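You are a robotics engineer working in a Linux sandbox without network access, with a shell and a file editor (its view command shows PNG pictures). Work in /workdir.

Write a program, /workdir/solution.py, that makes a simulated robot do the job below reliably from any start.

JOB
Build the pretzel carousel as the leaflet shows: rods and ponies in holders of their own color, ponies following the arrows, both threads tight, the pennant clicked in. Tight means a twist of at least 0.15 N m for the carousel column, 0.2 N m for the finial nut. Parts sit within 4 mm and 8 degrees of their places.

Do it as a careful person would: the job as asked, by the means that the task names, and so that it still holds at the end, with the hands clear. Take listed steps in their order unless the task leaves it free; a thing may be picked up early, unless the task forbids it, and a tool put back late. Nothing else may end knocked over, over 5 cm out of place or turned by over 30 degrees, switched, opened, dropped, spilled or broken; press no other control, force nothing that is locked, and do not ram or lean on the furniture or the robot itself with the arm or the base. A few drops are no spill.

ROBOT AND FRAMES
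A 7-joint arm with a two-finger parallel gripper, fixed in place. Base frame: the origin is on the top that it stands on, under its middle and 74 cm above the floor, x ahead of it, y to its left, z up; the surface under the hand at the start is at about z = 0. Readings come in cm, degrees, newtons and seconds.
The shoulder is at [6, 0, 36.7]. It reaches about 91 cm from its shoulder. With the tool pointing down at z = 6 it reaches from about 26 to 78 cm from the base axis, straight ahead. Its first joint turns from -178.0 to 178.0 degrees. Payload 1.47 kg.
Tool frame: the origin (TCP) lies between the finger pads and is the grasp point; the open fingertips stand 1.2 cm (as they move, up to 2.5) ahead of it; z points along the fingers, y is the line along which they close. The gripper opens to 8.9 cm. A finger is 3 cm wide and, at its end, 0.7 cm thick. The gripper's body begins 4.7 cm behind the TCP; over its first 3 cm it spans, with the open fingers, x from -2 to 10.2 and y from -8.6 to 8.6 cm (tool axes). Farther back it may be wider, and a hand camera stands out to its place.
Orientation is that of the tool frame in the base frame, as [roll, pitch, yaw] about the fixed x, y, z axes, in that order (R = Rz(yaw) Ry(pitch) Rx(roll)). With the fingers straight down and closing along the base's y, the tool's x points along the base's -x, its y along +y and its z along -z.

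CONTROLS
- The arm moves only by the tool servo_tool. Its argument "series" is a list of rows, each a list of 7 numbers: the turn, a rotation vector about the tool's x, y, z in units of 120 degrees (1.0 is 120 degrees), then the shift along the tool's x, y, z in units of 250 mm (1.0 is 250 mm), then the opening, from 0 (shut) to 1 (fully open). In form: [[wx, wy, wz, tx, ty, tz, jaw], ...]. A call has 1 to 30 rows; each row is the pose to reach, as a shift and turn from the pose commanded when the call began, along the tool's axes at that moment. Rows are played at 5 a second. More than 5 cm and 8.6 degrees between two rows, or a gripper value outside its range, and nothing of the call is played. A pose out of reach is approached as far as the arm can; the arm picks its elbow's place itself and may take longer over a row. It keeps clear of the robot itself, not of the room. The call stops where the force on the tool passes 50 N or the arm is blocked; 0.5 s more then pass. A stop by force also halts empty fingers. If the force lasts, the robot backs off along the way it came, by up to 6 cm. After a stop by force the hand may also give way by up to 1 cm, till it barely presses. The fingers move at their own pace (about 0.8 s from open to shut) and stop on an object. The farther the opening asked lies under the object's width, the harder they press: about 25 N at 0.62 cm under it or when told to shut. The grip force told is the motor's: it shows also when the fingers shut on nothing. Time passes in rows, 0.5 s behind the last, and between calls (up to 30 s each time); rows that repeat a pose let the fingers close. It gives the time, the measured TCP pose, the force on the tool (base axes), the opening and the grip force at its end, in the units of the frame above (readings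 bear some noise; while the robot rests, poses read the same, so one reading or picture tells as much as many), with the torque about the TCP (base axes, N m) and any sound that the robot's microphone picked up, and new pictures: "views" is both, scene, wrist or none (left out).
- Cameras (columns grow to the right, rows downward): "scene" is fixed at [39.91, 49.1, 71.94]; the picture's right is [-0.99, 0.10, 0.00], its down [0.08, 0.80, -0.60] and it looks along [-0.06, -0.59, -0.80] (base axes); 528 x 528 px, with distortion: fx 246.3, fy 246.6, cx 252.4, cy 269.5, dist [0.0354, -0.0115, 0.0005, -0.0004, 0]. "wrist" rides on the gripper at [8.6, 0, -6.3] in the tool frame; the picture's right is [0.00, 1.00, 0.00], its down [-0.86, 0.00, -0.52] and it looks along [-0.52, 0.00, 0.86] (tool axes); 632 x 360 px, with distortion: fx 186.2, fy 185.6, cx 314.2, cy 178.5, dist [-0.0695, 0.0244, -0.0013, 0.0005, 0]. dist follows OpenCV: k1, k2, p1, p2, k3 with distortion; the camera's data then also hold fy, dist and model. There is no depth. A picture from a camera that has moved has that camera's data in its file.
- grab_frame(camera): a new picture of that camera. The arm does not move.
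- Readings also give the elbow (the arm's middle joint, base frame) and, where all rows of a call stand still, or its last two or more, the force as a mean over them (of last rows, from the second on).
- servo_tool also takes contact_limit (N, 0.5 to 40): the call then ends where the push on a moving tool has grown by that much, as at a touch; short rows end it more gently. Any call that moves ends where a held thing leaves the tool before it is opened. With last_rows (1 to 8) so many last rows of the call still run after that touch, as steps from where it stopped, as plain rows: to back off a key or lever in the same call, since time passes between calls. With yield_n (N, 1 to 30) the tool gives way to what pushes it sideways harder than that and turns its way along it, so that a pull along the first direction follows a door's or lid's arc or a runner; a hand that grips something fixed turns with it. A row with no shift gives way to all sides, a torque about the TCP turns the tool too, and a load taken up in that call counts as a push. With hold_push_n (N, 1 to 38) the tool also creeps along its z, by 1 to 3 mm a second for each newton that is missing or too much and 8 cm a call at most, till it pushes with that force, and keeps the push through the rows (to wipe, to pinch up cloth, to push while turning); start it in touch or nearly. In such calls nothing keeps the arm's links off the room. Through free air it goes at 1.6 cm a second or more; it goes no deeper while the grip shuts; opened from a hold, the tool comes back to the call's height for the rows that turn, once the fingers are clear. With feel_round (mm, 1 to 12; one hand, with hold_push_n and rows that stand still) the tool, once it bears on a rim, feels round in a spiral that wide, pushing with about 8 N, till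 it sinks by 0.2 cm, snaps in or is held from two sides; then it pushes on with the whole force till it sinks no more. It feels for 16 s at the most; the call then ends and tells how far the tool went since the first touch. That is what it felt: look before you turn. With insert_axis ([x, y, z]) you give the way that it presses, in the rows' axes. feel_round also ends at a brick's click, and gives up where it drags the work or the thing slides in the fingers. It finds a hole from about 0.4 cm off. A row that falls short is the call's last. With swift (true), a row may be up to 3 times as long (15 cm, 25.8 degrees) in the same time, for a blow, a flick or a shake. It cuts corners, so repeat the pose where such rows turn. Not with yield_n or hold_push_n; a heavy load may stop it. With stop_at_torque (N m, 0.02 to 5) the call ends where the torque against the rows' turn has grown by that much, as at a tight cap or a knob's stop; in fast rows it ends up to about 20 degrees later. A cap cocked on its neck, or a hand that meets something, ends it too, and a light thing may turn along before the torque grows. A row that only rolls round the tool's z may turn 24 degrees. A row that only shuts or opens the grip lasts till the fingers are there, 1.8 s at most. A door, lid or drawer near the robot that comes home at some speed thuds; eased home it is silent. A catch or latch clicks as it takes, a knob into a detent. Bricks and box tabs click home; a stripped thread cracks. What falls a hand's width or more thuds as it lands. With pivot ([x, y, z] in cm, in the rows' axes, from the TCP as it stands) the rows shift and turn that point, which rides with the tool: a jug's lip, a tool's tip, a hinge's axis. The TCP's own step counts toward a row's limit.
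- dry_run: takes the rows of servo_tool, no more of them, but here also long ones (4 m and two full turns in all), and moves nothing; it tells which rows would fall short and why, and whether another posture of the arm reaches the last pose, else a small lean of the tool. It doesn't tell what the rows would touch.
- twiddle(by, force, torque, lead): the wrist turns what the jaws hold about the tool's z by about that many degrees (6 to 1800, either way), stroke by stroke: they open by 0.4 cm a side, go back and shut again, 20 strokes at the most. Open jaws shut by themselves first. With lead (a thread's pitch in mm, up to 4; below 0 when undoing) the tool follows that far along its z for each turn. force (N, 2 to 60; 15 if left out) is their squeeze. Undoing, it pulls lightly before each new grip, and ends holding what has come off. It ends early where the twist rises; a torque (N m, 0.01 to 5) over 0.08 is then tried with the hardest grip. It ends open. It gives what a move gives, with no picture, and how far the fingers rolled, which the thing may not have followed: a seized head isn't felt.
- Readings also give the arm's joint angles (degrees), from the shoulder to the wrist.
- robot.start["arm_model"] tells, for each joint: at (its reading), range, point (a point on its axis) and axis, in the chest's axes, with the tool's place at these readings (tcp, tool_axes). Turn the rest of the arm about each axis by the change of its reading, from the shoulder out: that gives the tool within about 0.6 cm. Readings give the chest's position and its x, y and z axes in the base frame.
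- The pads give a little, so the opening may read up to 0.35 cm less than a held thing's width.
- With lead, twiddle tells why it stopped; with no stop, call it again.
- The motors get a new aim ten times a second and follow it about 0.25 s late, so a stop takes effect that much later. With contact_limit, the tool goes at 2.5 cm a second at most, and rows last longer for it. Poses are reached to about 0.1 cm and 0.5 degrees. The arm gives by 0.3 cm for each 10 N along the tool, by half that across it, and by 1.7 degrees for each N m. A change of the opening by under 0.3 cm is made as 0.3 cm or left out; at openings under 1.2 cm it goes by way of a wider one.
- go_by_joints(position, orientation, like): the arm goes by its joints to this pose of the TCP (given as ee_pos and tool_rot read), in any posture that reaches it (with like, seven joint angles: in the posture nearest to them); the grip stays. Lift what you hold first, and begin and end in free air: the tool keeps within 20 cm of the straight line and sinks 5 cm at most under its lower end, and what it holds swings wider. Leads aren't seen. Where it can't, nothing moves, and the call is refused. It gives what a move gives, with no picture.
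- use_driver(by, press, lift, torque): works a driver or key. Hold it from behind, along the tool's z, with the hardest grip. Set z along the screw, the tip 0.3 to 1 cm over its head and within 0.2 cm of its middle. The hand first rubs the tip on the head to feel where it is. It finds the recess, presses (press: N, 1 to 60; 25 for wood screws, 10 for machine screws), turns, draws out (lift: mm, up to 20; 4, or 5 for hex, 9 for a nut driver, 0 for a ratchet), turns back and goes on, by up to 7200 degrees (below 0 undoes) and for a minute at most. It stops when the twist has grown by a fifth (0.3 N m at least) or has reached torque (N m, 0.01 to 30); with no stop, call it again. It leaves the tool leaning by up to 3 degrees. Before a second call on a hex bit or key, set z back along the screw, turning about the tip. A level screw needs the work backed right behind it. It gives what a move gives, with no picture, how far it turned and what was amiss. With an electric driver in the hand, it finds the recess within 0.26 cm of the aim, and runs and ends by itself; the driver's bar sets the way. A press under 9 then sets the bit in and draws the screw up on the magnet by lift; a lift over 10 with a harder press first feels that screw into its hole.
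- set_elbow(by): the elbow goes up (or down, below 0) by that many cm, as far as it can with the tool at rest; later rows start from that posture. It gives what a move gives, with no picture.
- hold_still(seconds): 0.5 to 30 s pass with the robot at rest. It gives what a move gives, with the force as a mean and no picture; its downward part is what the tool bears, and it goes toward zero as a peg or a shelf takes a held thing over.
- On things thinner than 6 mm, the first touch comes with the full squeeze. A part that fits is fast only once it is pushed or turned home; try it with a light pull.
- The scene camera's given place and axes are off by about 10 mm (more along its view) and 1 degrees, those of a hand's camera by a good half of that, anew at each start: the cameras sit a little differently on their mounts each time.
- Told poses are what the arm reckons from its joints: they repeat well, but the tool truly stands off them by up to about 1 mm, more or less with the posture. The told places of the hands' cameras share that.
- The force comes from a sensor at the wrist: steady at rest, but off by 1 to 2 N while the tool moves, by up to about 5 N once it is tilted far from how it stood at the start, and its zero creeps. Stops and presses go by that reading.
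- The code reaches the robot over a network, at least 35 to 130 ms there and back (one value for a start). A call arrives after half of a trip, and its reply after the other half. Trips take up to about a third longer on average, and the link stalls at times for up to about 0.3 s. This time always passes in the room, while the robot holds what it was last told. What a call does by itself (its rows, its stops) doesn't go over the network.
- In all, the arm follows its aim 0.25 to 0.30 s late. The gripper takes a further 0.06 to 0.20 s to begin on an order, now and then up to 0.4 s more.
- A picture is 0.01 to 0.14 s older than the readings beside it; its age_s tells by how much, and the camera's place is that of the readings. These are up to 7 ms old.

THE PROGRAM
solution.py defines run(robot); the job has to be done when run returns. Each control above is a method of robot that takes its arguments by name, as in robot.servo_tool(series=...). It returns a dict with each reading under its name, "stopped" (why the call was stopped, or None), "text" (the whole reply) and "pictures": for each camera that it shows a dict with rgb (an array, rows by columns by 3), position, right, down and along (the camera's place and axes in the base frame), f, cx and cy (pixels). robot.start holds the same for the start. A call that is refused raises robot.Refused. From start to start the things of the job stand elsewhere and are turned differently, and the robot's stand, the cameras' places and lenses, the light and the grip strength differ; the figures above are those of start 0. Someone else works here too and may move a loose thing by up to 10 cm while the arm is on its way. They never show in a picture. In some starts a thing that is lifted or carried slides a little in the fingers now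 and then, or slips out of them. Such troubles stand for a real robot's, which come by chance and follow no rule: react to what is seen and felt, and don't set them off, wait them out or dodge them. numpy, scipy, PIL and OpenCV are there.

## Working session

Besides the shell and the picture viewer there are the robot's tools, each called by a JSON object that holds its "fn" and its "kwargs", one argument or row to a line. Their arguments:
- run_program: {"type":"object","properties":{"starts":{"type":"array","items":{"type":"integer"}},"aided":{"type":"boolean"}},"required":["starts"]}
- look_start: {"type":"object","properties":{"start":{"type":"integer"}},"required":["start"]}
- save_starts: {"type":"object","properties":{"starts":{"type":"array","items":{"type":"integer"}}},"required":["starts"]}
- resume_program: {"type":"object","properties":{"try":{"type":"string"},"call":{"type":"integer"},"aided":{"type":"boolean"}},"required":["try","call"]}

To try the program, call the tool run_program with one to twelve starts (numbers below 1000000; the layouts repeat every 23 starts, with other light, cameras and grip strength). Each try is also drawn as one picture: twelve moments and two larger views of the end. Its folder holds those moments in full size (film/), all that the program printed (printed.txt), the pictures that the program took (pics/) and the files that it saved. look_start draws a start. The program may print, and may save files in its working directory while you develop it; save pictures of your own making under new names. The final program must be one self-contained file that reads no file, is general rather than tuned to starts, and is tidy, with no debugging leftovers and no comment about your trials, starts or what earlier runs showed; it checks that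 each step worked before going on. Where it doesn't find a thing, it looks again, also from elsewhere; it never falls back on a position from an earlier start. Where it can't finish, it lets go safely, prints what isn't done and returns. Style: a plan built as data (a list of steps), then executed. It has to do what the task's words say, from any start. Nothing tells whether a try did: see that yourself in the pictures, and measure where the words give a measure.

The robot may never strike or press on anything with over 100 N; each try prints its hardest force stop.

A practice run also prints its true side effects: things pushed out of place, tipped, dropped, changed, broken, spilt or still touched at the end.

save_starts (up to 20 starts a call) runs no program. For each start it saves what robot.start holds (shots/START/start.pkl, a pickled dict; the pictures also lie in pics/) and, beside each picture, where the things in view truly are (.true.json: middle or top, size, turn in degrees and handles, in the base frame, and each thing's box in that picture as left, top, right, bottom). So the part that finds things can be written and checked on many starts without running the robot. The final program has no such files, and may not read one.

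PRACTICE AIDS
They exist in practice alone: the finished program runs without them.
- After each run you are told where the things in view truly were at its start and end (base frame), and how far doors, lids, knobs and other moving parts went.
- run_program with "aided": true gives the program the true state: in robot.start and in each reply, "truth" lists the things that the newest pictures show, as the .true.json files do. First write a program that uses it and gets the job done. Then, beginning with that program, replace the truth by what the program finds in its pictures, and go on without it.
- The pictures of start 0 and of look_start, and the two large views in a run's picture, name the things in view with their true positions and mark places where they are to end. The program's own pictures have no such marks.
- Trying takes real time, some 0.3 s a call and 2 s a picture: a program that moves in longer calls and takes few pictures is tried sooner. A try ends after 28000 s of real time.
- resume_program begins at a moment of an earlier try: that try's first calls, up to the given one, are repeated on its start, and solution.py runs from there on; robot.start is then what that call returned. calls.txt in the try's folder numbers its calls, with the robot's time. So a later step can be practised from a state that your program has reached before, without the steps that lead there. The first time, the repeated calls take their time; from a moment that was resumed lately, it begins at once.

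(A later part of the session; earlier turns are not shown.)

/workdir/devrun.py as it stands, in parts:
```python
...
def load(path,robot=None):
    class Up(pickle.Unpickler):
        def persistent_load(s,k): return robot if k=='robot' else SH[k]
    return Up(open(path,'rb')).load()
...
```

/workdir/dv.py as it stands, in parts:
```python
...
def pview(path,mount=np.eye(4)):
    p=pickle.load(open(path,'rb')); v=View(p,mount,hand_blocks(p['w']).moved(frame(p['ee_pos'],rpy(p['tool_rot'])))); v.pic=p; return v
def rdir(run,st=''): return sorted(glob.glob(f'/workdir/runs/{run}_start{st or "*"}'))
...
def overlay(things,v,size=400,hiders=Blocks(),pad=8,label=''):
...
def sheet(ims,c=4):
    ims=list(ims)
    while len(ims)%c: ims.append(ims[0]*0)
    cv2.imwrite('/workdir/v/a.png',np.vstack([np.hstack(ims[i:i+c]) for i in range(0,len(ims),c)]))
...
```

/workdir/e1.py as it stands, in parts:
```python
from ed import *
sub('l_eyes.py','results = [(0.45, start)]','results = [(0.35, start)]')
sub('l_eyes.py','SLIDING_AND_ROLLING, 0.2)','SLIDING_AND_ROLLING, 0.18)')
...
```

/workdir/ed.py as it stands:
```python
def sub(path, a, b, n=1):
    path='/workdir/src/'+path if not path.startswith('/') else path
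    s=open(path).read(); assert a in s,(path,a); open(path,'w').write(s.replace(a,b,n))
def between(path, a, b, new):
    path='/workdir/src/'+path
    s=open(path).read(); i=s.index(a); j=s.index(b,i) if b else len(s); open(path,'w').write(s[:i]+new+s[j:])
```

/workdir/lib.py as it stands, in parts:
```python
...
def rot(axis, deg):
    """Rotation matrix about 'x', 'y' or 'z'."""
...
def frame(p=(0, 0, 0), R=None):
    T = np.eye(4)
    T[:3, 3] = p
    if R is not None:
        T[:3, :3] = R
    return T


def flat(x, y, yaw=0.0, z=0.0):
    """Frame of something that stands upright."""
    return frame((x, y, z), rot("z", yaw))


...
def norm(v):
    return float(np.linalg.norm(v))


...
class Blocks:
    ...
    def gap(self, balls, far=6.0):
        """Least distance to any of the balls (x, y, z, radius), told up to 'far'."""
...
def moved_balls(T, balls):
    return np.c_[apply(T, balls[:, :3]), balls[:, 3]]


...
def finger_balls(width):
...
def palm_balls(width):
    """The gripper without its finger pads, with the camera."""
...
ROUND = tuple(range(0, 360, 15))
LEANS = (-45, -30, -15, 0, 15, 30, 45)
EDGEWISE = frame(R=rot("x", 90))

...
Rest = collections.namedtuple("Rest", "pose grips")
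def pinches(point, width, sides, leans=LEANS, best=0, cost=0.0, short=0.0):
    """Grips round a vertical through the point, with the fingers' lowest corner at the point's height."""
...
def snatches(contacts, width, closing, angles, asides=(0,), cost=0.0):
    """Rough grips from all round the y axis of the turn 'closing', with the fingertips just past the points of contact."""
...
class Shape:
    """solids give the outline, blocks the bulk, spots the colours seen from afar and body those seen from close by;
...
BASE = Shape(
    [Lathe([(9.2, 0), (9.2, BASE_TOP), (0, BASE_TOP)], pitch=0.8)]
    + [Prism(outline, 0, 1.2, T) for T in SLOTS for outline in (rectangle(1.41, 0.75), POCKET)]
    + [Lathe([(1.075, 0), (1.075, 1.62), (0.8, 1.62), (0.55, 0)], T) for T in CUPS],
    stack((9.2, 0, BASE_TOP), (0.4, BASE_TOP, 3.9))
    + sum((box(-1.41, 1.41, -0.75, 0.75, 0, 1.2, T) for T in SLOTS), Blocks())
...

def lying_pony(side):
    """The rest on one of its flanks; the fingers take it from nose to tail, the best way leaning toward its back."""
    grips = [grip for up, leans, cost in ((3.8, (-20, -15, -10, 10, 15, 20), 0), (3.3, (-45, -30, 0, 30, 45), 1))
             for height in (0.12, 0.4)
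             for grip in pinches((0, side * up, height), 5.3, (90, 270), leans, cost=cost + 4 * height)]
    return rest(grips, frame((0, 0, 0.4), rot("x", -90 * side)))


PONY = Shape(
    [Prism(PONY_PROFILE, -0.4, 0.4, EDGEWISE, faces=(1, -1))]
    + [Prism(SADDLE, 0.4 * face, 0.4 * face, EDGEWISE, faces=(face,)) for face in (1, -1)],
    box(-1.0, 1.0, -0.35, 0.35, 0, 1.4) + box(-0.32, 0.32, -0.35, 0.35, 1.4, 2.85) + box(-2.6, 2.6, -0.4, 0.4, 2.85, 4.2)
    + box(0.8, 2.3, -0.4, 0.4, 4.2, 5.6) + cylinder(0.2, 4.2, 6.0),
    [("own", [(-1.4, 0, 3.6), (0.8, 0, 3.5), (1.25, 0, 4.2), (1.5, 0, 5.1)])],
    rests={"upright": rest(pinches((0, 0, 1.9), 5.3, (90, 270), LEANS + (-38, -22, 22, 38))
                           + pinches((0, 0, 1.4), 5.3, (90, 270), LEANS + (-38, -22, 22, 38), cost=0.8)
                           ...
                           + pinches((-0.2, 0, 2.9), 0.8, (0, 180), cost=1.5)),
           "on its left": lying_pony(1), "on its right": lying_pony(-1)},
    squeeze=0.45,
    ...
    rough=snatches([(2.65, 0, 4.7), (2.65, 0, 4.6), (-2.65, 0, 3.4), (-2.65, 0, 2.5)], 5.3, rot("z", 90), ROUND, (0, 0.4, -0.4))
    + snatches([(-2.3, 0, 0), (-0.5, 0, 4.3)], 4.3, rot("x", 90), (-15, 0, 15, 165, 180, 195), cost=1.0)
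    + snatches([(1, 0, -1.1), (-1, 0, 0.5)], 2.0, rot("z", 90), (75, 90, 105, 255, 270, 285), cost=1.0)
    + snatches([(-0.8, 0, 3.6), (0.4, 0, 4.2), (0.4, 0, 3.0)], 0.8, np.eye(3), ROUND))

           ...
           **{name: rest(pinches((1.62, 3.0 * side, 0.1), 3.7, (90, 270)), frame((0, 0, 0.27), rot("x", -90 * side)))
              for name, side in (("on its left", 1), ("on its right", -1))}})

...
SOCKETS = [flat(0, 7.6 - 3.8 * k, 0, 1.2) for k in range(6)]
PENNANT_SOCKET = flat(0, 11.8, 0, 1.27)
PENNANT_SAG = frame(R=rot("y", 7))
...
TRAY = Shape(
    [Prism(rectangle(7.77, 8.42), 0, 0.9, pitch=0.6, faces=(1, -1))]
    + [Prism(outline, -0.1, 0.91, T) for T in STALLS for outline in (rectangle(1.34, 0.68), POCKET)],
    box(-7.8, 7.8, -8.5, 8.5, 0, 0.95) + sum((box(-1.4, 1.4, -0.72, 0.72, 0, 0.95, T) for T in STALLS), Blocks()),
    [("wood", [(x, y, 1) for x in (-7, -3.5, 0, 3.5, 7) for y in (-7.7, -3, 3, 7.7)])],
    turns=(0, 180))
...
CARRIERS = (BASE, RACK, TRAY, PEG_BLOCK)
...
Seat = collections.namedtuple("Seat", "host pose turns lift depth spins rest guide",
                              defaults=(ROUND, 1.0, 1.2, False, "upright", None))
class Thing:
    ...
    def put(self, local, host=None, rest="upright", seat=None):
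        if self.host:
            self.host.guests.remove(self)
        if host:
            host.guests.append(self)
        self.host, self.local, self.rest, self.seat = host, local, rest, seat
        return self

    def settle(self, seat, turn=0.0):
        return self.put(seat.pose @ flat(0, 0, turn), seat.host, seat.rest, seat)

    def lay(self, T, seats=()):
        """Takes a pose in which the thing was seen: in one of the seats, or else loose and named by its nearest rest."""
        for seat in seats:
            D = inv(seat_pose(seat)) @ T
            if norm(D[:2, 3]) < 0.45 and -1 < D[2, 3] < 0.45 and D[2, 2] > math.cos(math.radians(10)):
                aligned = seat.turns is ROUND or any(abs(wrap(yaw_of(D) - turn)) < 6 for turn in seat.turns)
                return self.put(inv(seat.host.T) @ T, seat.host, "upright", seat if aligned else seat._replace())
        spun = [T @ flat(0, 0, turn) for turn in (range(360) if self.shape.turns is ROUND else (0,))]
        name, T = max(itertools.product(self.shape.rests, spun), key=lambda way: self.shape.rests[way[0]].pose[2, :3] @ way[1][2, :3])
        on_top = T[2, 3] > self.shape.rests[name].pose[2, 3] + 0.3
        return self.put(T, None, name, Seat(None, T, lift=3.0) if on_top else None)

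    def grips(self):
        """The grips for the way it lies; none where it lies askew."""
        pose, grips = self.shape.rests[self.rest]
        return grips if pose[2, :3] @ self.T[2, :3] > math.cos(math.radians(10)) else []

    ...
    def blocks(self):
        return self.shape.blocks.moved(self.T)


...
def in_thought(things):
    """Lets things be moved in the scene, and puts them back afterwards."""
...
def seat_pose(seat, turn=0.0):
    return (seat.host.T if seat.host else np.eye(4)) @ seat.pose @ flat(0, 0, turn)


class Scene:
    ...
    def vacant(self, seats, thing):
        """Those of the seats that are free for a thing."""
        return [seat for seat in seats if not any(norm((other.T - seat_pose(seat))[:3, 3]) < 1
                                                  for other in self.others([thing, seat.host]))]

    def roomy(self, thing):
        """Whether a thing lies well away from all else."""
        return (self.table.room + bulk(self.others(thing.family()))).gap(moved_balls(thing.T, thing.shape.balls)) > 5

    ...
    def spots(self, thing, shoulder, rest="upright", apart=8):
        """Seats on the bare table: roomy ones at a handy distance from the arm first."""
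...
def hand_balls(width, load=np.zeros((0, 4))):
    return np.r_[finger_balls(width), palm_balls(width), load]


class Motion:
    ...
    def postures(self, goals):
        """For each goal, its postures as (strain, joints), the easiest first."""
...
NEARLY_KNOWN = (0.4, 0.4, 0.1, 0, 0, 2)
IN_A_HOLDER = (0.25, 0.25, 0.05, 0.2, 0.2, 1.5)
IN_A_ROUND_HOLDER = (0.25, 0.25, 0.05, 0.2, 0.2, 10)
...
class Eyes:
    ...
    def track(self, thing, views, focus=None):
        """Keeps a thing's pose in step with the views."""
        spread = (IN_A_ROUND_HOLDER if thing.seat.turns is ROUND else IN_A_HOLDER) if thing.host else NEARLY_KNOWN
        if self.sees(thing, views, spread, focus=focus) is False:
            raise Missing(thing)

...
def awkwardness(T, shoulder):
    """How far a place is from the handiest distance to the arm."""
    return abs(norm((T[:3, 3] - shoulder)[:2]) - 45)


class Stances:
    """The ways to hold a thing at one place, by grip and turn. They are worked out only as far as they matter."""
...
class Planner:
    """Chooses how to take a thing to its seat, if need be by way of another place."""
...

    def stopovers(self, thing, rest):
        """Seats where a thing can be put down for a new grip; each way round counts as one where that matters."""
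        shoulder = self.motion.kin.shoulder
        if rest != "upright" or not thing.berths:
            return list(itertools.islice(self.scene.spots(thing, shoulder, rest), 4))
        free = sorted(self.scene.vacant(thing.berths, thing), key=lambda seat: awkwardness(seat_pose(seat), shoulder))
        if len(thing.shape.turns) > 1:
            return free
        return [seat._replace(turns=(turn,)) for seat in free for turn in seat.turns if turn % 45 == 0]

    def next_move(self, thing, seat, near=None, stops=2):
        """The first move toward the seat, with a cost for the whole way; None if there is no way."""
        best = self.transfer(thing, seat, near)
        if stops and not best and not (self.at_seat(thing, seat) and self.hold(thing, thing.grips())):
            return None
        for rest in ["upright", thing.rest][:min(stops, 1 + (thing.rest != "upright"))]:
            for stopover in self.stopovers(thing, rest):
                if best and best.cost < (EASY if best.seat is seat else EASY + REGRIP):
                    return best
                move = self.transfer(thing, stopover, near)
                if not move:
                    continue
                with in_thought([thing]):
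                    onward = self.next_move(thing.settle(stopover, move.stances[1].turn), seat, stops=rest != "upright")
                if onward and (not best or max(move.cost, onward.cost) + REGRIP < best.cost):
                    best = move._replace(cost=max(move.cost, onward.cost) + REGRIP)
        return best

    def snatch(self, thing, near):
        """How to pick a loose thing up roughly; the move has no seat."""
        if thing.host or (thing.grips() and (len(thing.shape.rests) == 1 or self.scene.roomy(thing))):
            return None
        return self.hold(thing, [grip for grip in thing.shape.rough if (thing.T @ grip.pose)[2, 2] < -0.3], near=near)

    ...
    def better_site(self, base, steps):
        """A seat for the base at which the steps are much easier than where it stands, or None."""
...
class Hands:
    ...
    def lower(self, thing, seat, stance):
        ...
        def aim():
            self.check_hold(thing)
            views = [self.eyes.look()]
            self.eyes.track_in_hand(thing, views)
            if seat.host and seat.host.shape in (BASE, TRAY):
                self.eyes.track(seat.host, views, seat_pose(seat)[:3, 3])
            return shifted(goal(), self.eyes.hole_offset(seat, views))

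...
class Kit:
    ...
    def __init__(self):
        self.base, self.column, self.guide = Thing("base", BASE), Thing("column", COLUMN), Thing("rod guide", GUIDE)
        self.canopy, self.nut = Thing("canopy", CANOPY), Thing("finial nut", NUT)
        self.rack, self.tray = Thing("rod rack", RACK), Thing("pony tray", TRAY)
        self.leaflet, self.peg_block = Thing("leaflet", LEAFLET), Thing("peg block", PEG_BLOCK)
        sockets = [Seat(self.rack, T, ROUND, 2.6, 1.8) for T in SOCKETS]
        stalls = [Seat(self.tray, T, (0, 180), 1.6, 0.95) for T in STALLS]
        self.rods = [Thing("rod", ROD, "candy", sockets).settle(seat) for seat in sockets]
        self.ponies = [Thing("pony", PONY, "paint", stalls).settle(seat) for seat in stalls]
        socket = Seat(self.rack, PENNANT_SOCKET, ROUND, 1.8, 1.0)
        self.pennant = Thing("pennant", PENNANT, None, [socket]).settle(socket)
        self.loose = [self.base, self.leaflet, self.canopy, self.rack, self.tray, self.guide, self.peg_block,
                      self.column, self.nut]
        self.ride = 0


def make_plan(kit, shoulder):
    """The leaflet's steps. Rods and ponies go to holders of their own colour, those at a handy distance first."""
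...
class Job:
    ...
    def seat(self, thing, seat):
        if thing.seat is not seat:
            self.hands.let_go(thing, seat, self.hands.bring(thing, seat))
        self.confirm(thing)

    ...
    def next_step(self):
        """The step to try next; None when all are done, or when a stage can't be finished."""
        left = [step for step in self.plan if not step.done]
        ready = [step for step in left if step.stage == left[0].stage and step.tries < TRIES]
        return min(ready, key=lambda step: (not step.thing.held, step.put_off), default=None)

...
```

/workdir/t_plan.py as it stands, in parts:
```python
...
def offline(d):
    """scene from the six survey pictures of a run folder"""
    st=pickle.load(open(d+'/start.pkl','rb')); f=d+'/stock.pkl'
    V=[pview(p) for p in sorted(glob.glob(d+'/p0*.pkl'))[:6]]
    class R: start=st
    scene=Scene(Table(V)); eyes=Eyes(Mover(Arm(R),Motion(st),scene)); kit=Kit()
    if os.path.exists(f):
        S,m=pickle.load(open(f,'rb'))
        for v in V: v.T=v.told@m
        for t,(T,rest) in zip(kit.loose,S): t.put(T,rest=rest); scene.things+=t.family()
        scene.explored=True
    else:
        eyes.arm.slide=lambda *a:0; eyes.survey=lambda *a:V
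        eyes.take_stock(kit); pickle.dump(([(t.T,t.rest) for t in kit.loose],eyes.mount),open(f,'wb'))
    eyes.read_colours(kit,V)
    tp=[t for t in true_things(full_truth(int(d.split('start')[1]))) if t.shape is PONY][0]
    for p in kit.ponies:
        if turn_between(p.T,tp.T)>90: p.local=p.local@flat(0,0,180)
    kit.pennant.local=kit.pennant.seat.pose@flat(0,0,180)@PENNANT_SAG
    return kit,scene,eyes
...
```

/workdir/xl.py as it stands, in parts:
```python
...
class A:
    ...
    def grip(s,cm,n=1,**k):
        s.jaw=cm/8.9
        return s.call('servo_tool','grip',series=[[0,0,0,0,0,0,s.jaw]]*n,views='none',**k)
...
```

```bash
cd /workdir && cp -r src /workdir/src_038 && python3 - <<'E'
from ed import *
between('f_shapes.py','def lying_pony','PONY = Shape(','''
NOSE_TO_TAIL = (pinches((0, 0, 1.9), 5.3, (90, 270), LEANS + (-38, -22, 22, 38))
                + pinches((0, 0, 1.4), 5.3, (90, 270), LEANS + (-38, -22, 22, 38), cost=0.8)
                + pinches((0, 0, 1.9), 5.3, (90, 270), (-45, -38, 12, 15, 18, 30, 38), cost=2.0, short=0.6)
                + pinches((0, 0, 1.9), 5.3, (90, 270), (12,), cost=3.0, short=1.2))
BY_THE_FOOT = (snatches([(-2.3, 0, 0), (-0.5, 0, 4.3)], 4.3, rot("x", 90), (-15, 0, 15, 165, 180, 195), cost=1.0)
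               + snatches([(1, 0, -1.1), (-1, 0, 0.5)], 2.0, rot("z", 90), (75, 90, 105, 255, 270, 285), cost=1.0))


def lying_pony(side):
    """The rest on one of its flanks. From the table it is taken straight from above; the slanting grips with which
    it can be stood up reach past it, so they serve only on a perch."""
    pose = frame((0, 0, 0.4), rot("x", -90 * side))
    straight = rest(pinches((0, side * 3.45, 0.12), 5.3, (90, 270), (-5, 0, 5)), pose).grips + BY_THE_FOOT
    slanting = NOSE_TO_TAIL + pinches((0, 0, 1.9), 5.3, (90, 270), (-60, -52, 52, 60))
    return Rest(pose, [grip for grip in straight + slanting if (pose @ grip.pose)[2, 2] < -0.45])


'''[1:])
between('f_shapes.py','    rests={"upright": rest(pinches((0, 0, 1.9), 5.3','           "on its left": lying_pony','''    rests={"upright": rest(NOSE_TO_TAIL + pinches((-0.2, 0, 2.9), 0.8, (0, 180), cost=1.5)),
''')
between('f_shapes.py','    + snatches([(-2.3, 0, 0)','    + snatches([(-0.8','')
sub('f_shapes.py','    + snatches([(-0.8','    + BY_THE_FOOT + snatches([(-0.8')
sub('f_shapes.py','PENNANT_SOCKET = ','PERCHES = [flat(0, 5.7 - 3.8 * k, yaw, 3.0) for k in range(5) for yaw in (0, 180)]\nPENNANT_SOCKET = ')
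sub('p_kit.py','''        self.rods = ''','''        perches = [Seat(self.rack, T @ flat(0, -2 * side) @ PONY.rests[name].pose, (0,), 1.0, 3.0, rest=name)
                   for T in PERCHES for name, side in FLANKS.items()]
        self.rods = ''')
sub('p_kit.py','"paint", stalls)','"paint", stalls + perches)')
sub('f_shapes.py','EDGEWISE = ','FLANKS = {"on its left": 1, "on its right": -1}\nEDGEWISE = ')
sub('f_shapes.py','''           "on its left": lying_pony(1), "on its right": lying_pony(-1)},''','''           **{name: lying_pony(side) for name, side in FLANKS.items()}},''')
sub('f_shapes.py','''for name, side in (("on its left", 1), ("on its right", -1))}''','for name, side in FLANKS.items()}')
between('m_plan.py','    def stopovers','    def next_move','''    def stopovers(self, thing, rest):
        """Seats where a thing can be put down for a new grip; each way round counts as one where that matters."""
        shoulder, berths = self.motion.kin.shoulder, [seat for seat in thing.berths if seat.rest == rest]
        free = sorted(self.scene.vacant(berths, thing), key=lambda seat: awkwardness(seat_pose(seat), shoulder))
        if len(thing.shape.turns) == 1:
            free = [seat._replace(turns=(turn,)) for seat in free for turn in seat.turns if turn % 45 == 0]
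        return free if berths else list(itertools.islice(self.scene.spots(thing, shoulder, rest), 4))

''')
sub('g_fit.py','seat.host, "upright", seat if aligned','seat.host, seat.rest, seat if aligned')
sub('n_hands.py','seat.host.shape in (BASE, TRAY)','seat.host.shape in CARRIERS')
sub('l_eyes.py','''        spread = (IN_A_ROUND_HOLDER if thing.seat.turns is ROUND else IN_A_HOLDER) if thing.host else NEARLY_KNOWN
''','''        stands = thing.host and thing.rest == "upright"
        spread = (IN_A_ROUND_HOLDER if thing.seat.turns is ROUND else IN_A_HOLDER) if stands else NEARLY_KNOWN
''')
sub('l_eyes.py','''        for seat in seats:
            turns =''','''        for seat in (seat for seat in seats if norm(seat_pose(seat)[:3, 3] - spot) < reach + 10):
            turns =''')
E
sh mk.sh; cat > t_perch.py <<'E'
import sys; sys.path.insert(0,'/workdir')
from t_plan import *
rng=np.random.default_rng(0)
def chain(pl,t,seat):
    out=[]
    with in_thought([t]):
        for _ in range(4):
            m=pl.next_move(t,seat)
            if not m: return out+['--']
            up=np.degrees(np.arccos(-m.stances[0].path[0][2,2])),np.degrees(np.arccos(-m.stances[1].path[0][2,2]))
            out.append('%s w%.1f %.0f>%.0f c%.0f'%((m.seat.host.name.split()[-1] if m.seat.host else 'table'),m.grip.width,*up,m.cost))
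            if m.seat is seat: return out
            t.settle(m.seat,m.stances[1].turn)
    return out+['loop']
for st in sys.argv[1:]:
    d=[x for x in sorted(glob.glob('runs/*_start%s'%st)) if os.path.exists(x+'/stock.pkl')][-1]
    kit,scene,eyes=offline(d); pl=Planner(eyes.motion,scene); sh=eyes.motion.kin.shoulder
    plan=[s for s in make_plan(kit,sh) if s.seat]
    eyes.motion.caution=1.3; site=pl.better_site(kit.base,plan); eyes.motion.caution=1
    if site: kit.base.settle(site,site.turns[0])
    k=0
    for s in plan:
        t=s.thing
        if t.shape is PONY:
            k+=1
            if k in(1,6):
                rest=rng.choice(list(FLANKS)); sp=next(scene.spots(t,sh,rest)); t.put(seat_pose(sp),rest=rest); t0=time.time()
                print(st,k,'rack r%.0f'%norm((kit.rack.T[:3,3]-sh)[:2]),' | '.join(chain(pl,t,s.seat)),'%.0fs'%(time.time()-t0),flush=True)
        t.settle(s.seat,s.seat.turns[0])
        if k==6: break
E
ls runs/*/stock.pkl | sed 's/.*start//;s/.stock.pkl//' | sort -n | uniq | tr '\n' ' '; python3 -c "
from lib import *
print([len(r.grips) for r in PONY.rests.values()])"
```

```text
0 1 2 3 4 5 6 7 8 9 10 11 12 13 15 16 17 19 20 22 29 37 41 56 [74, 62, 62]
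```

```bash
cd /workdir && export OMP_NUM_THREADS=1 OPENBLAS_NUM_THREADS=1; (timeout 550 python3 t_perch.py 0 1 2 3 4 5 6 7 8 9 10 11 > /tmp/a.txt 2>&1 &) ; timeout 550 python3 t_perch.py 12 13 37 15 16 17 41 19 20 22 > /tmp/b.txt 2>&1; sleep 5; cat /tmp/a.txt /tmp/b.txt
```

```text
0 1 rack r29 rack w5.3 5>5 c11 | tray w5.3 52>38 c7 | base w5.3 22>22 c1 24s
0 6 rack r29 rack w5.3 5>5 c11 | tray w5.3 45>45 c7 | base w5.3 22>22 c1 8s
1 1 rack r25 rack w5.3 5>5 c12 | tray w5.3 52>38 c8 | base w5.3 30>30 c3 28s
1 6 rack r25 rack w5.3 5>5 c9 | base w5.3 38>52 c5 5s
2 1 rack r44 rack w5.3 5>5 c12 | tray w5.3 45>45 c8 | base w5.3 15>15 c1 8s
2 6 rack r44 rack w5.3 5>5 c8 | base w5.3 38>52 c4 5s
3 1 rack r29 rack w5.3 5>5 c12 | base w5.3 52>38 c8 12s
3 6 rack r29 rack w5.3 5>5 c8 | base w5.3 45>45 c4 7s
4 1 rack r32 rack w5.3 5>5 c8 | base w5.3 38>52 c4 2s
4 6 rack r32 rack w5.3 5>5 c12 | tray w5.3 45>45 c8 | base w5.3 30>30 c3 53s
5 1 rack r29 rack w5.3 5>5 c12 | tray w5.3 45>45 c8 | base w5.3 30>30 c3 25s
5 6 rack r29 rack w5.3 5>5 c12 | tray w5.3 45>45 c8 | base w5.3 15>15 c3 66s
6 1 rack r43 rack w5.3 5>5 c11 | tray w5.3 45>45 c7 | base w5.3 15>15 c1 25s
6 6 rack r43 rack w5.3 5>5 c12 | tray w5.3 38>52 c8 | base w5.3 22>22 c1 17s
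7 1 rack r24 rack w5.3 5>5 c13 | tray w5.3 38>52 c9 | base w5.3 30>30 c5 43s
7 6 rack r24 rack w5.3 5>5 c13 | tray w5.3 45>45 c9 | base w5.3 38>38 c3 52s
8 1 rack r56 rack w5.3 5>5 c10 | tray w5.3 52>38 c6 | base w5.3 15>15 c1 5s
8 6 rack r56 rack w5.3 5>5 c10 | tray w5.3 52>38 c6 | base w5.3 15>15 c1 8s
9 1 rack r29 rack w5.3 5>5 c13 | tray w5.3 52>38 c9 | base w5.3 15>15 c1 28s
12 1 rack r38 rack w5.3 0>0 c12 | tray w5.3 52>38 c8 | base w5.3 15>15 c1 23s
12 6 rack r38 rack w5.3 0>0 c12 | tray w5.3 52>38 c8 | base w5.3 15>15 c1 8s
13 1 rack r55 -- 36s
13 6 rack r55 rack w5.3 5>5 c11 | tray w5.3 52>38 c7 | base w5.3 38>38 c2 10s
37 1 rack r23 rack w5.3 5>5 c11 | base w5.3 60>30 c7 2s
37 6 rack r23 rack w5.3 5>5 c11 | base w5.3 30>60 c7 6s
15 1 rack r27 rack w5.3 5>5 c8 | base w5.3 38>52 c4 2s
15 6 rack r27 rack w5.3 5>5 c8 | base w5.3 38>52 c4 6s
16 1 rack r25 rack w5.3 5>5 c12 | tray w5.3 45>45 c8 | base w5.3 22>22 c3 32s
16 6 rack r25 rack w5.3 5>5 c12 | tray w5.3 45>45 c8 | base w5.3 22>22 c1 73s
17 1 rack r27 rack w5.3 5>5 c11 | tray w5.3 45>45 c7 | base w5.3 15>15 c2 6s
17 6 rack r27 rack w5.3 5>5 c11 | tray w5.3 45>45 c7 | base w5.3 15>15 c2 11s
41 1 rack r25 rack w2.0 0>0 c16 | tray w5.3 30>60 c12 | base w5.3 12>12 c8 84s
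```

```bash
cd /workdir && for s in 7 9 14; do echo == $s; python3 ep.py 038:$s | grep -v shut | cut -c1-110 | awk '{k=$0; sub(/^[0-9]+ /,"",k); if(c[k]++<1) print}' | head -60; done
```

```text
== 7
27 prepared
37 DROP blue pony [34.8 1.8 5.3]
42 the blue pony is not where it was
49   loc blue n3 0.67 t1 true [34.8,1.9,4.0] t0 e0.2
55   loc blue n6 0.67 t1 true [34.8,1.9,4.0] t0 e0.1
111 the blue pony doesn't go in
119   loc base n3 0.85 t0 true [16.8,-34.4,2.1] t0 e0.0
159 things don't stand as planned
171   loc blue n3 0.77 t90 true [15.4,-52.1,0.4] t90 e0.0
216 seat the blue pony  DONE
228 DROP blue pony [27.7 -28.3 15.5]
231 the held thing left the tool
238   loc blue n3 0.80 t90 true [23.9,-24.7,0.4] t90 e0.1
238 no grip serves for the blue pony
248 DROP yellow pony [29.4 4.7 9.4]
253 the yellow pony is not where it was
260   loc yellow n3 0.53 t62 true [27.4,1.2,3.6] t63 e0.1
268   loc yellow n6 0.56 t65 true [27.4,1.2,3.6] t63 e0.1
268 no grip serves for the yellow pony
306 seat the yellow pony  DONE
318 DROP purple pony [39.2 1.1 19.1]
328   loc purple n3 0.74 t90 true [50.4,-10.9,0.4] t90 e0.0
337 the purple pony is not where it was
347   loc purple n3 0.85 t90 true [50.6,-10.7,0.4] t90 e0.1
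366   loc purple n3 0.81 t90 true [50.8,-10.2,0.4] t90 e0.1
466   loc purple n3 0.80 t90 true [44.2,-7.5,0.4] t90 e0.0
492   loc purple n3 0.69 t92 true [32.3,7.1,1.7] t94 e0.1
498   loc purple n6 0.69 t92 true [32.3,7.1,1.7] t94 e0.1
518   loc purple n3 0.84 t90 true [45.7,2.3,0.4] t90 e0.1
535   loc purple n3 0.84 t90 true [46.6,1.7,0.4] t90 e0.0
540 the purple pony is not where it was < p140 n78 m0.00
549   loc purple n3 0.81 t90 true [43.8,9.7,0.4] t90 e0.1
609   loc purple n3 0.56 t2 true [12.4,-28.5,5.6] t0 e0.1
615   loc purple n6 0.55 t1 true [12.4,-28.5,5.6] t0 e0.1
615 seat the purple pony  DONE
632 DROP purple pony [21.2 -40.2 11.4]
643   loc purple n3 0.72 t90 true [13.1,-51.9,0.4] t90 e0.0
662   loc purple n3 0.75 t90 true [12.7,-51.8,0.4] t90 e0.0
679   loc purple n3 0.72 t90 true [11.8,-52.0,0.4] t90 e0.1
697   loc purple n3 0.78 t90 true [11.6,-51.7,0.4] t90 e0.0
714   loc purple n3 0.72 t90 true [11.6,-51.3,0.4] t90 e0.1
731   loc purple n3 0.75 t90 true [11.4,-51.6,0.4] t90 e0.1
748   loc purple n3 0.75 t90 true [11.3,-52.0,0.4] t90 e0.1
767   loc purple n3 0.70 t89 true [11.1,-51.7,0.4] t90 e0.1
779 the arm was stopped on its way: the held thing left the tool
787   loc purple n3 0.73 t79 true [28.4,-5.8,2.0] t80 e0.0
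807   loc yellow n3 0.87 t90 true [46.6,-0.6,0.4] t90 e0.0
826   loc yellow n3 0.83 t90 true [46.9,-0.8,0.4] t90 e0.0
902   loc yellow n3 0.73 t90 true [43.0,-19.4,0.4] t90 e0.1
920   loc yellow n3 0.79 t90 true [43.3,-19.2,0.4] t90 e0.1
937   loc yellow n3 0.77 t90 true [43.4,-19.2,0.4] t90 e0.0
995   loc yellow n3 0.77 t90 true [43.8,-18.7,0.4] t90 e0.1
995 end real 1506s cpu 261s mem 336
== 9
27 prepared
39 the yellow pony is not where it was
46   loc yellow n3 0.41 t95 true [3.7,-46.2,1.9] t103 e0.5
53   loc yellow n6 0.40 t61 true [3.7,-46.2,1.9] t103 e0.8
70   loc yellow n8 0.40 t6 true [3.7,-46.2,1.9] t103 e3.7
79   loc yellow n4 0.81 t104 true [3.7,-46.2,1.9] t103 e0.1
79 no grip serves for the yellow pony
96 DROP yellow pony [31.4 -35.8 7.2]
99 the held thing left the tool
107   loc yellow n3 0.49 t57 true [23.3,-28.6,1.8] t72 e0.1
117   loc yellow n6 0.71 t71 true [23.3,-28.6,1.8] t72 e0.1
130 DROP purple pony [21.1 -40.5 16.5]
140   loc purple n3 0.56 t4 true [20.8,-40.4,3.0] t4 e0.1
149   loc purple n6 0.70 t3 true [20.8,-40.4,3.0] t4 e0.1
170 seat the purple pony  DONE
183 DROP purple pony [26.6 -44. 15.1]
193   loc purple n3 0.77 t71 true [21.7,-40.9,1.2] t71 e0.2
193 no grip serves for the purple pony
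203 DROP blue pony [1. -37.5 12.8]
208 the blue pony is not where it was
215   loc blue n3 0.74 t86 true [3.7,-33.6,1.0] t88 e0.1
236   loc blue n3 0.77 t90 true [45.5,3.5,0.4] t90 e0.1
255   loc blue n3 0.80 t90 true [45.2,3.5,0.4] t90 e0.1
272   loc blue n3 0.83 t90 true [45.2,3.2,0.4] t90 e0.1
277 the blue pony is not where it was < p082 n81 m0.01
284   loc blue n3 0.77 t90 true [38.7,7.4,0.4] t90 e0.2
302   loc blue n3 0.86 t90 true [38.5,7.5,0.4] t90 e0.2
319   loc blue n3 0.81 t90 true [38.2,7.1,0.4] t90 e0.1
336   loc blue n3 0.80 t90 true [37.4,7.0,0.4] t90 e0.1
355   loc blue n3 0.79 t90 true [37.2,7.3,0.4] t90 e0.1
372 nothing bears the blue pony
408   loc blue n3 0.83 t90 true [42.8,12.9,0.4] t90 e0.1
419 DROP blue pony [9.5 -37.3 12.2]
431   loc blue n3 0.86 t89 true [5.5,-40.7,1.4] t90 e0.1
431 no grip serves for the blue pony
452   loc yellow n3 0.88 t90 true [49.3,1.4,0.4] t90 e0.1
469 DROP yellow pony [36.9 -22. 9.2]
481   loc yellow n3 0.51 t109 true [36.0,-24.8,4.6] t80 e1.1
488   loc yellow n6 0.41 t131 true [36.0,-24.8,4.6] t80 e2.9
504   loc yellow n8 0.43 t75 true [36.0,-24.8,4.6] t80 e1.0
513   loc yellow n4 0.38 t158 true [36.0,-24.8,4.6] t80 e1.6
531   loc blue n3 0.86 t89 true [5.6,-40.5,1.4] t90 e0.1
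599 things don't stand as planned
623   loc blue n3 0.73 t90 true [51.8,1.2,0.4] t90 e0.1
640   loc blue n3 0.81 t90 true [52.2,1.5,0.4] t90 e0.1
640 seat the yellow pony  DONE
640 seat the blue pony  DONE
640 end real 1308s cpu 432s mem 363
== 14
30 prepared
45 DROP purple pony [34.6 -21.8 15.4]
48 the held thing left the tool
55   loc purple n3 0.75 t90 true [40.6,-15.0,0.4] t90 e0.1
64 the purple pony is not where it was
74   loc purple n3 0.75 t90 true [40.4,-15.6,0.4] t90 e0.1
114   loc purple n3 0.74 t90 true [30.6,42.3,0.4] t90 e0.1
133   loc purple n3 0.78 t90 true [31.0,42.8,0.4] t90 e0.1
147 the arm was stopped on its way: the held thing left the tool
154   loc purple n3 0.48 t101 true [56.8,-35.5,0.7] t90 e0.3
161   loc purple n6 0.71 t88 true [56.8,-35.5,0.7] t90 e0.5
161 no grip serves for the purple pony
183 seat the purple pony  DONE
200 DROP yellow pony [26.4 13.9 5.5]
211   loc yellow n3 0.68 t6 true [26.8,14.1,5.6] t6 e0.1
217   loc yellow n6 0.75 t6 true [26.8,14.1,5.6] t6 e0.1
218 seat the yellow pony  DONE
233 DROP yellow pony [49.9 8.3 17.1]
243   loc yellow n3 0.75 t74 true [44.9,6.8,1.3] t75 e0.0
263   loc yellow n3 0.81 t90 true [33.8,40.3,0.4] t90 e0.1
272 the yellow pony is not where it was
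282   loc yellow n3 0.81 t90 true [33.6,40.9,0.4] t90 e0.1
301   loc yellow n3 0.76 t89 true [33.7,41.0,0.4] t90 e0.1
320   loc yellow n3 0.79 t90 true [33.3,41.2,0.4] t90 e0.1
339   loc yellow n3 0.76 t89 true [32.4,41.6,0.4] t90 e0.1
358   loc yellow n3 0.74 t90 true [33.9,31.1,0.4] t90 e0.1
377   loc yellow n3 0.75 t89 true [34.2,31.1,0.4] t90 e0.0
396   loc yellow n3 0.70 t89 true [34.0,31.5,0.4] t90 e0.1
415   loc yellow n3 0.76 t90 true [34.2,31.3,0.4] t90 e0.0
427 the blue pony is not where it was
434   loc blue n3 0.73 t108 true [19.5,-23.1,2.0] t107 e0.1
446 DROP blue pony [35.1 -30.2 5.3]
457   loc blue n3 0.74 t90 true [35.2,-29.5,0.4] t90 e0.1
495   loc blue n3 0.76 t90 true [33.0,-36.1,0.4] t90 e0.1
514   loc blue n3 0.79 t90 true [33.9,-36.0,0.4] t90 e0.1
531   loc blue n3 0.78 t90 true [34.3,-36.4,0.4] t90 e0.1
554 seat the blue pony  DONE
591 end real 924s cpu 192s mem 334
```

```bash
cd /workdir && cat > t_nog.py <<'E'
import sys; sys.path.insert(0,'/workdir')
import devrun, os
from dv import *
from t_job import why
ims=[]
for a in sys.argv[1:]:
    r,st,n=a.split(':'); d=rdir(r,st)[0]
    f=[x for x in sorted(glob.glob(d+'/job*.pkl')) if int(x[-8:-4])<=int(n)][-1]
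    job=devrun.load(f); s=job.next_step(); t=s.thing; pl=job.planner
    lf=[x for x in sorted(glob.glob(d+'/loc*.pkl')) if int(x[-8:-4])<=int(n)][-1]; nums=devrun.load(lf)[-1]
    for k in nums[:2]: ims.append(overlay([t],pview(d+'/p%03d.pkl'%k,job.eyes.mount),300,pad=45,label=a))
    print(a,t,t.T[:3,3],t.rest,len(t.grips()),'roomy',job.scene.roomy(t))
    for c in (1,.5):
        job.motion.caution=c; m=pl.snatch(t,job.arm.joints); print('  caution',c,m and (round(m.cost,1),m.grip.width))
    if not m:
        G=[g for g in t.shape.rough if (t.T@g.pose)[2,2]<-.3]
        for w in sorted({g.width for g in G}):
            S=Stances(pl,t,[g for g in G if g.width==w]); rows=[]
            for k,(g,T) in enumerate(S.ways):
                tool=T@g.pose; rows.append((bool(S.postures[k]),S.blocks.gap(moved_balls(tool,np.r_[finger_balls(g.opening),finger_balls(g.width)])),S.blocks.gap(moved_balls(tool,palm_balls(g.opening))),t.blocks().gap(moved_balls(tool,hand_balls(g.opening)))))
            R=np.array(rows); ok=R[:,0]>0
            print('   w',w,len(R),'ik',ok.sum(),'best fing/palm/own',R[ok][np.argsort(-np.minimum(R[ok,1],R[ok,2]))[:3],1:].round(2).tolist())
sheet(ims,4)
E
python3 t_nog.py 038:7:238 038:7:268 038:9:79 038:9:193 038:9:431 038:14:161
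```

```text
038:7:238 yellow pony [29.47  4.7   1.  ] upright 74 roomy False
  caution 1 None
  caution 0.5 None
   w 0.8 54 ik 54 best fing/palm/own [[2.05, 2.85, 0.6], [2.05, 2.85, 0.6], [1.88, 2.74, 0.6]]
   w 5.3 162 ik 162 best fing/palm/own [[1.48, 2.45, 0.65], [1.46, 2.39, 0.65], [1.44, 1.93, 0.65]]
038:7:268 yellow pony [25.73 -3.05  1.  ] upright 74 roomy False
  caution 1 None
  caution 0.5 None
   w 0.8 54 ik 54 best fing/palm/own [[0.37, 0.81, 0.6], [0.26, 2.08, 0.6], [0.26, 2.08, 0.6]]
   w 5.3 162 ik 143 best fing/palm/own [[-0.46, 0.75, 0.65], [-0.46, 0.75, 0.65], [-0.47, 0.5, 0.65]]
038:9:79 yellow pony [  9.63 -43.35   1.  ] upright 74 roomy False
  caution 1 None
  caution 0.5 None
   w 0.8 54 ik 54 best fing/palm/own [[2.05, 2.33, 0.6], [2.05, 2.85, 0.6], [1.88, 2.74, 0.6]]
   w 5.3 162 ik 162 best fing/palm/own [[1.65, 2.32, 0.65], [1.65, 2.32, 0.65], [1.64, 2.64, 0.65]]
038:9:193 blue pony [  0.93 -37.5    1.  ] upright 74 roomy False
  caution 1 None
  caution 0.5 None
   w 0.8 54 ik 54 best fing/palm/own [[2.05, 5.22, 0.6], [2.05, 5.39, 0.6], [1.88, 5.56, 0.6]]
   w 5.3 162 ik 162 best fing/palm/own [[1.48, 1.9, 0.65], [1.48, 2.45, 0.65], [1.46, 2.25, 0.65]]
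038:9:431 yellow pony [  3.03 -48.96   2.64] on its left 0 roomy False
  caution 1 (np.float64(4.6), 2.0)
  caution 0.5 (np.float64(4.6), 2.0)
038:14:161 purple pony [ 29.68 -25.86   1.  ] upright 74 roomy False
  caution 1 None
  caution 0.5 None
   w 0.8 54 ik 54 best fing/palm/own [[2.05, 2.85, 0.6], [2.05, 2.85, 0.6], [1.88, 2.74, 0.6]]
   w 5.3 162 ik 146 best fing/palm/own [[2.25, 4.87, 0.65], [2.15, 4.71, 0.65], [2.15, 5.4, 0.65]]
```

View /workdir/v/a.png

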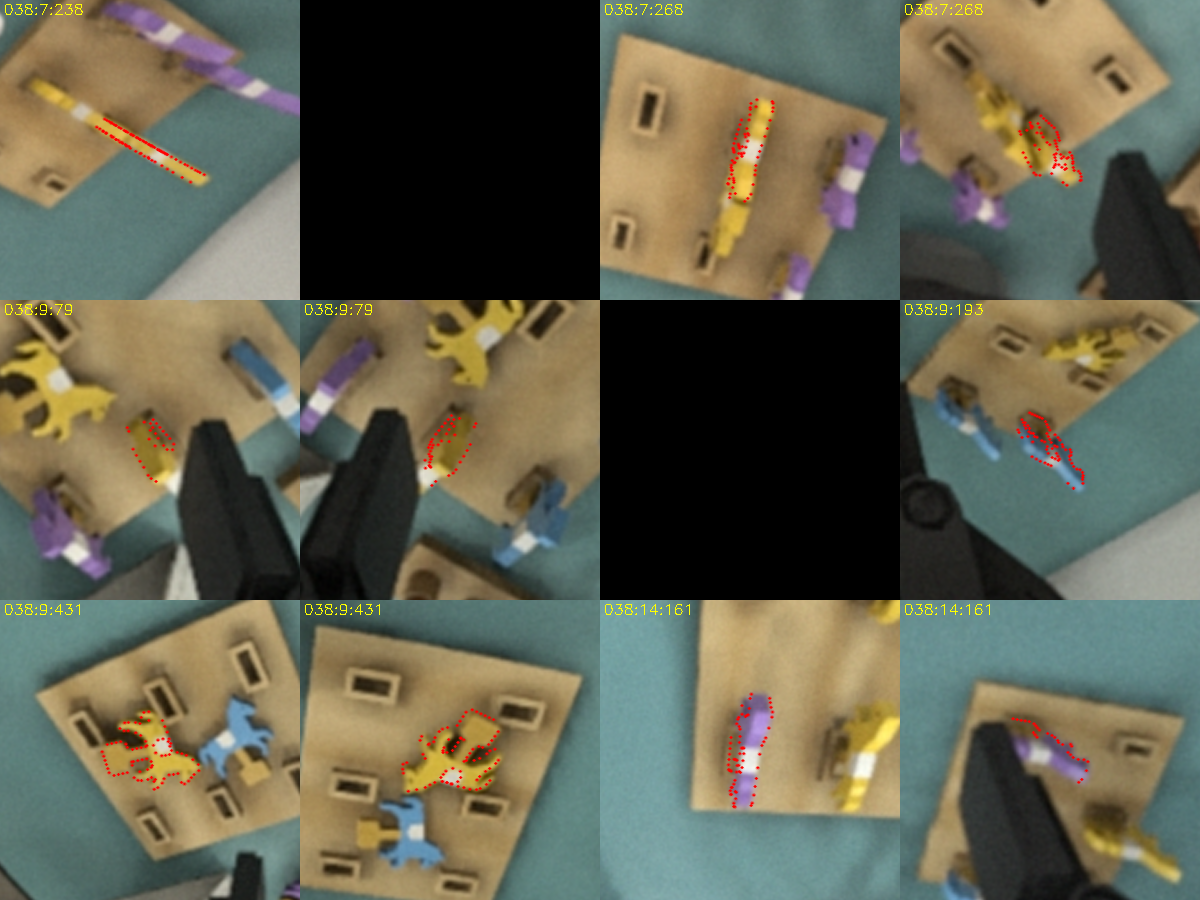

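```bash
cd /workdir && python3 - <<'E'
from ed import *
sub('/workdir/t_nog.py',"; nums=devrun.load(lf)[-1]","; L=devrun.load(lf); nums=L[-1]; t=job.scene.things[L[0].scene.things.index(L[1])]")
E
python3 t_nog.py 038:7:238 038:7:268 038:9:79 038:9:193 038:9:431 038:14:161
```

```text
038:7:238 blue pony [ 25.37 -27.24   0.4 ] on its left 62 roomy False
  caution 1 None
  caution 0.5 None
   w 2.0 18 ik 18 best fing/palm/own [[-1.07, -0.02, 0.6], [-1.08, 0.0, 0.6], [-1.13, 1.09, 0.6]]
   w 4.3 18 ik 18 best fing/palm/own [[-0.92, -0.69, -0.34], [-0.92, -0.69, -0.34], [-0.98, -0.67, -0.25]]
   w 5.3 162 ik 144 best fing/palm/own [[-0.85, -0.43, 0.67], [-0.85, -0.79, 0.67], [-0.85, -0.79, 0.65]]
038:7:268 yellow pony [28.61  3.51  2.39] upright 0 roomy False
  caution 1 None
  caution 0.5 None
   w 0.8 60 ik 60 best fing/palm/own [[-0.02, 0.01, 0.6], [-0.19, 1.55, 0.6], [-0.19, 1.55, 0.6]]
   w 5.3 108 ik 108 best fing/palm/own [[-1.01, -1.01, 0.65], [-1.0, -1.01, 0.65], [-1.01, -1.01, 0.65]]
038:9:79 yellow pony [  3.03 -48.96   2.64] on its left 0 roomy False
  caution 1 None
  caution 0.5 None
   w 2.0 18 ik 18 best fing/palm/own [[-0.44, -0.16, 0.6], [-0.44, 1.04, 0.6], [-0.58, -0.07, 0.6]]
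   w 4.3 18 ik 18 best fing/palm/own [[-0.85, -0.81, -0.1], [-0.85, -0.81, -0.1], [-0.87, -0.83, -0.25]]
   w 5.3 162 ik 144 best fing/palm/own [[-0.6, -0.32, 0.65], [-0.6, -0.32, 0.65], [-0.66, 0.89, 0.65]]
038:9:193 purple pony [ 22.26 -43.52   0.25] on its left 0 roomy False
  caution 1 None
  caution 0.5 None
   w 0.8 18 ik 18 best fing/palm/own [[-1.14, -2.78, 0.6], [-1.14, -2.78, 0.6], [-1.13, -2.81, 0.6]]
   w 2.0 18 ik 18 best fing/palm/own [[-0.17, -1.08, 0.6], [-0.42, -1.1, 0.6], [-1.07, -1.14, 0.6]]
   w 4.3 18 ik 18 best fing/palm/own [[-0.13, -0.93, 0.03], [-0.13, -0.93, 0.03], [-0.21, -0.98, -0.18]]
   w 5.3 180 ik 172 best fing/palm/own [[0.2, -0.06, 0.65], [0.29, -0.08, 0.65], [-0.18, -0.29, 0.65]]
038:9:431 blue pony [  8.46 -40.05   1.26] on its left 62 roomy False
  caution 1 None
  caution 0.5 None
   w 2.0 18 ik 18 best fing/palm/own [[-0.54, 0.8, 0.6], [-0.54, 2.42, 0.6], [-0.55, 0.7, 0.6]]
   w 4.3 18 ik 18 best fing/palm/own [[-0.2, 3.05, 0.03], [-0.2, 3.05, 0.03], [-0.23, 2.64, -0.34]]
   w 5.3 162 ik 162 best fing/palm/own [[-0.36, 2.72, 0.67], [-0.36, 1.85, 0.67], [-0.37, 2.25, 0.67]]
038:14:161 purple pony [ 55.63 -32.99   0.19] on its left 62 roomy False
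  caution 1 None
  caution 0.5 None
   w 2.0 18 ik 18 best fing/palm/own [[-0.59, -2.22, 0.6], [-0.8, -2.4, 0.6], [-0.95, -2.54, 0.6]]
   w 4.3 18 ik 18 best fing/palm/own [[-2.07, -4.84, -0.34], [-2.07, -4.84, -0.34], [-2.1, -4.87, -0.25]]
   w 5.3 162 ik 108 best fing/palm/own [[-1.28, -0.05, 0.65], [-1.37, 0.13, 0.65], [-1.41, -0.88, 0.65]]
```

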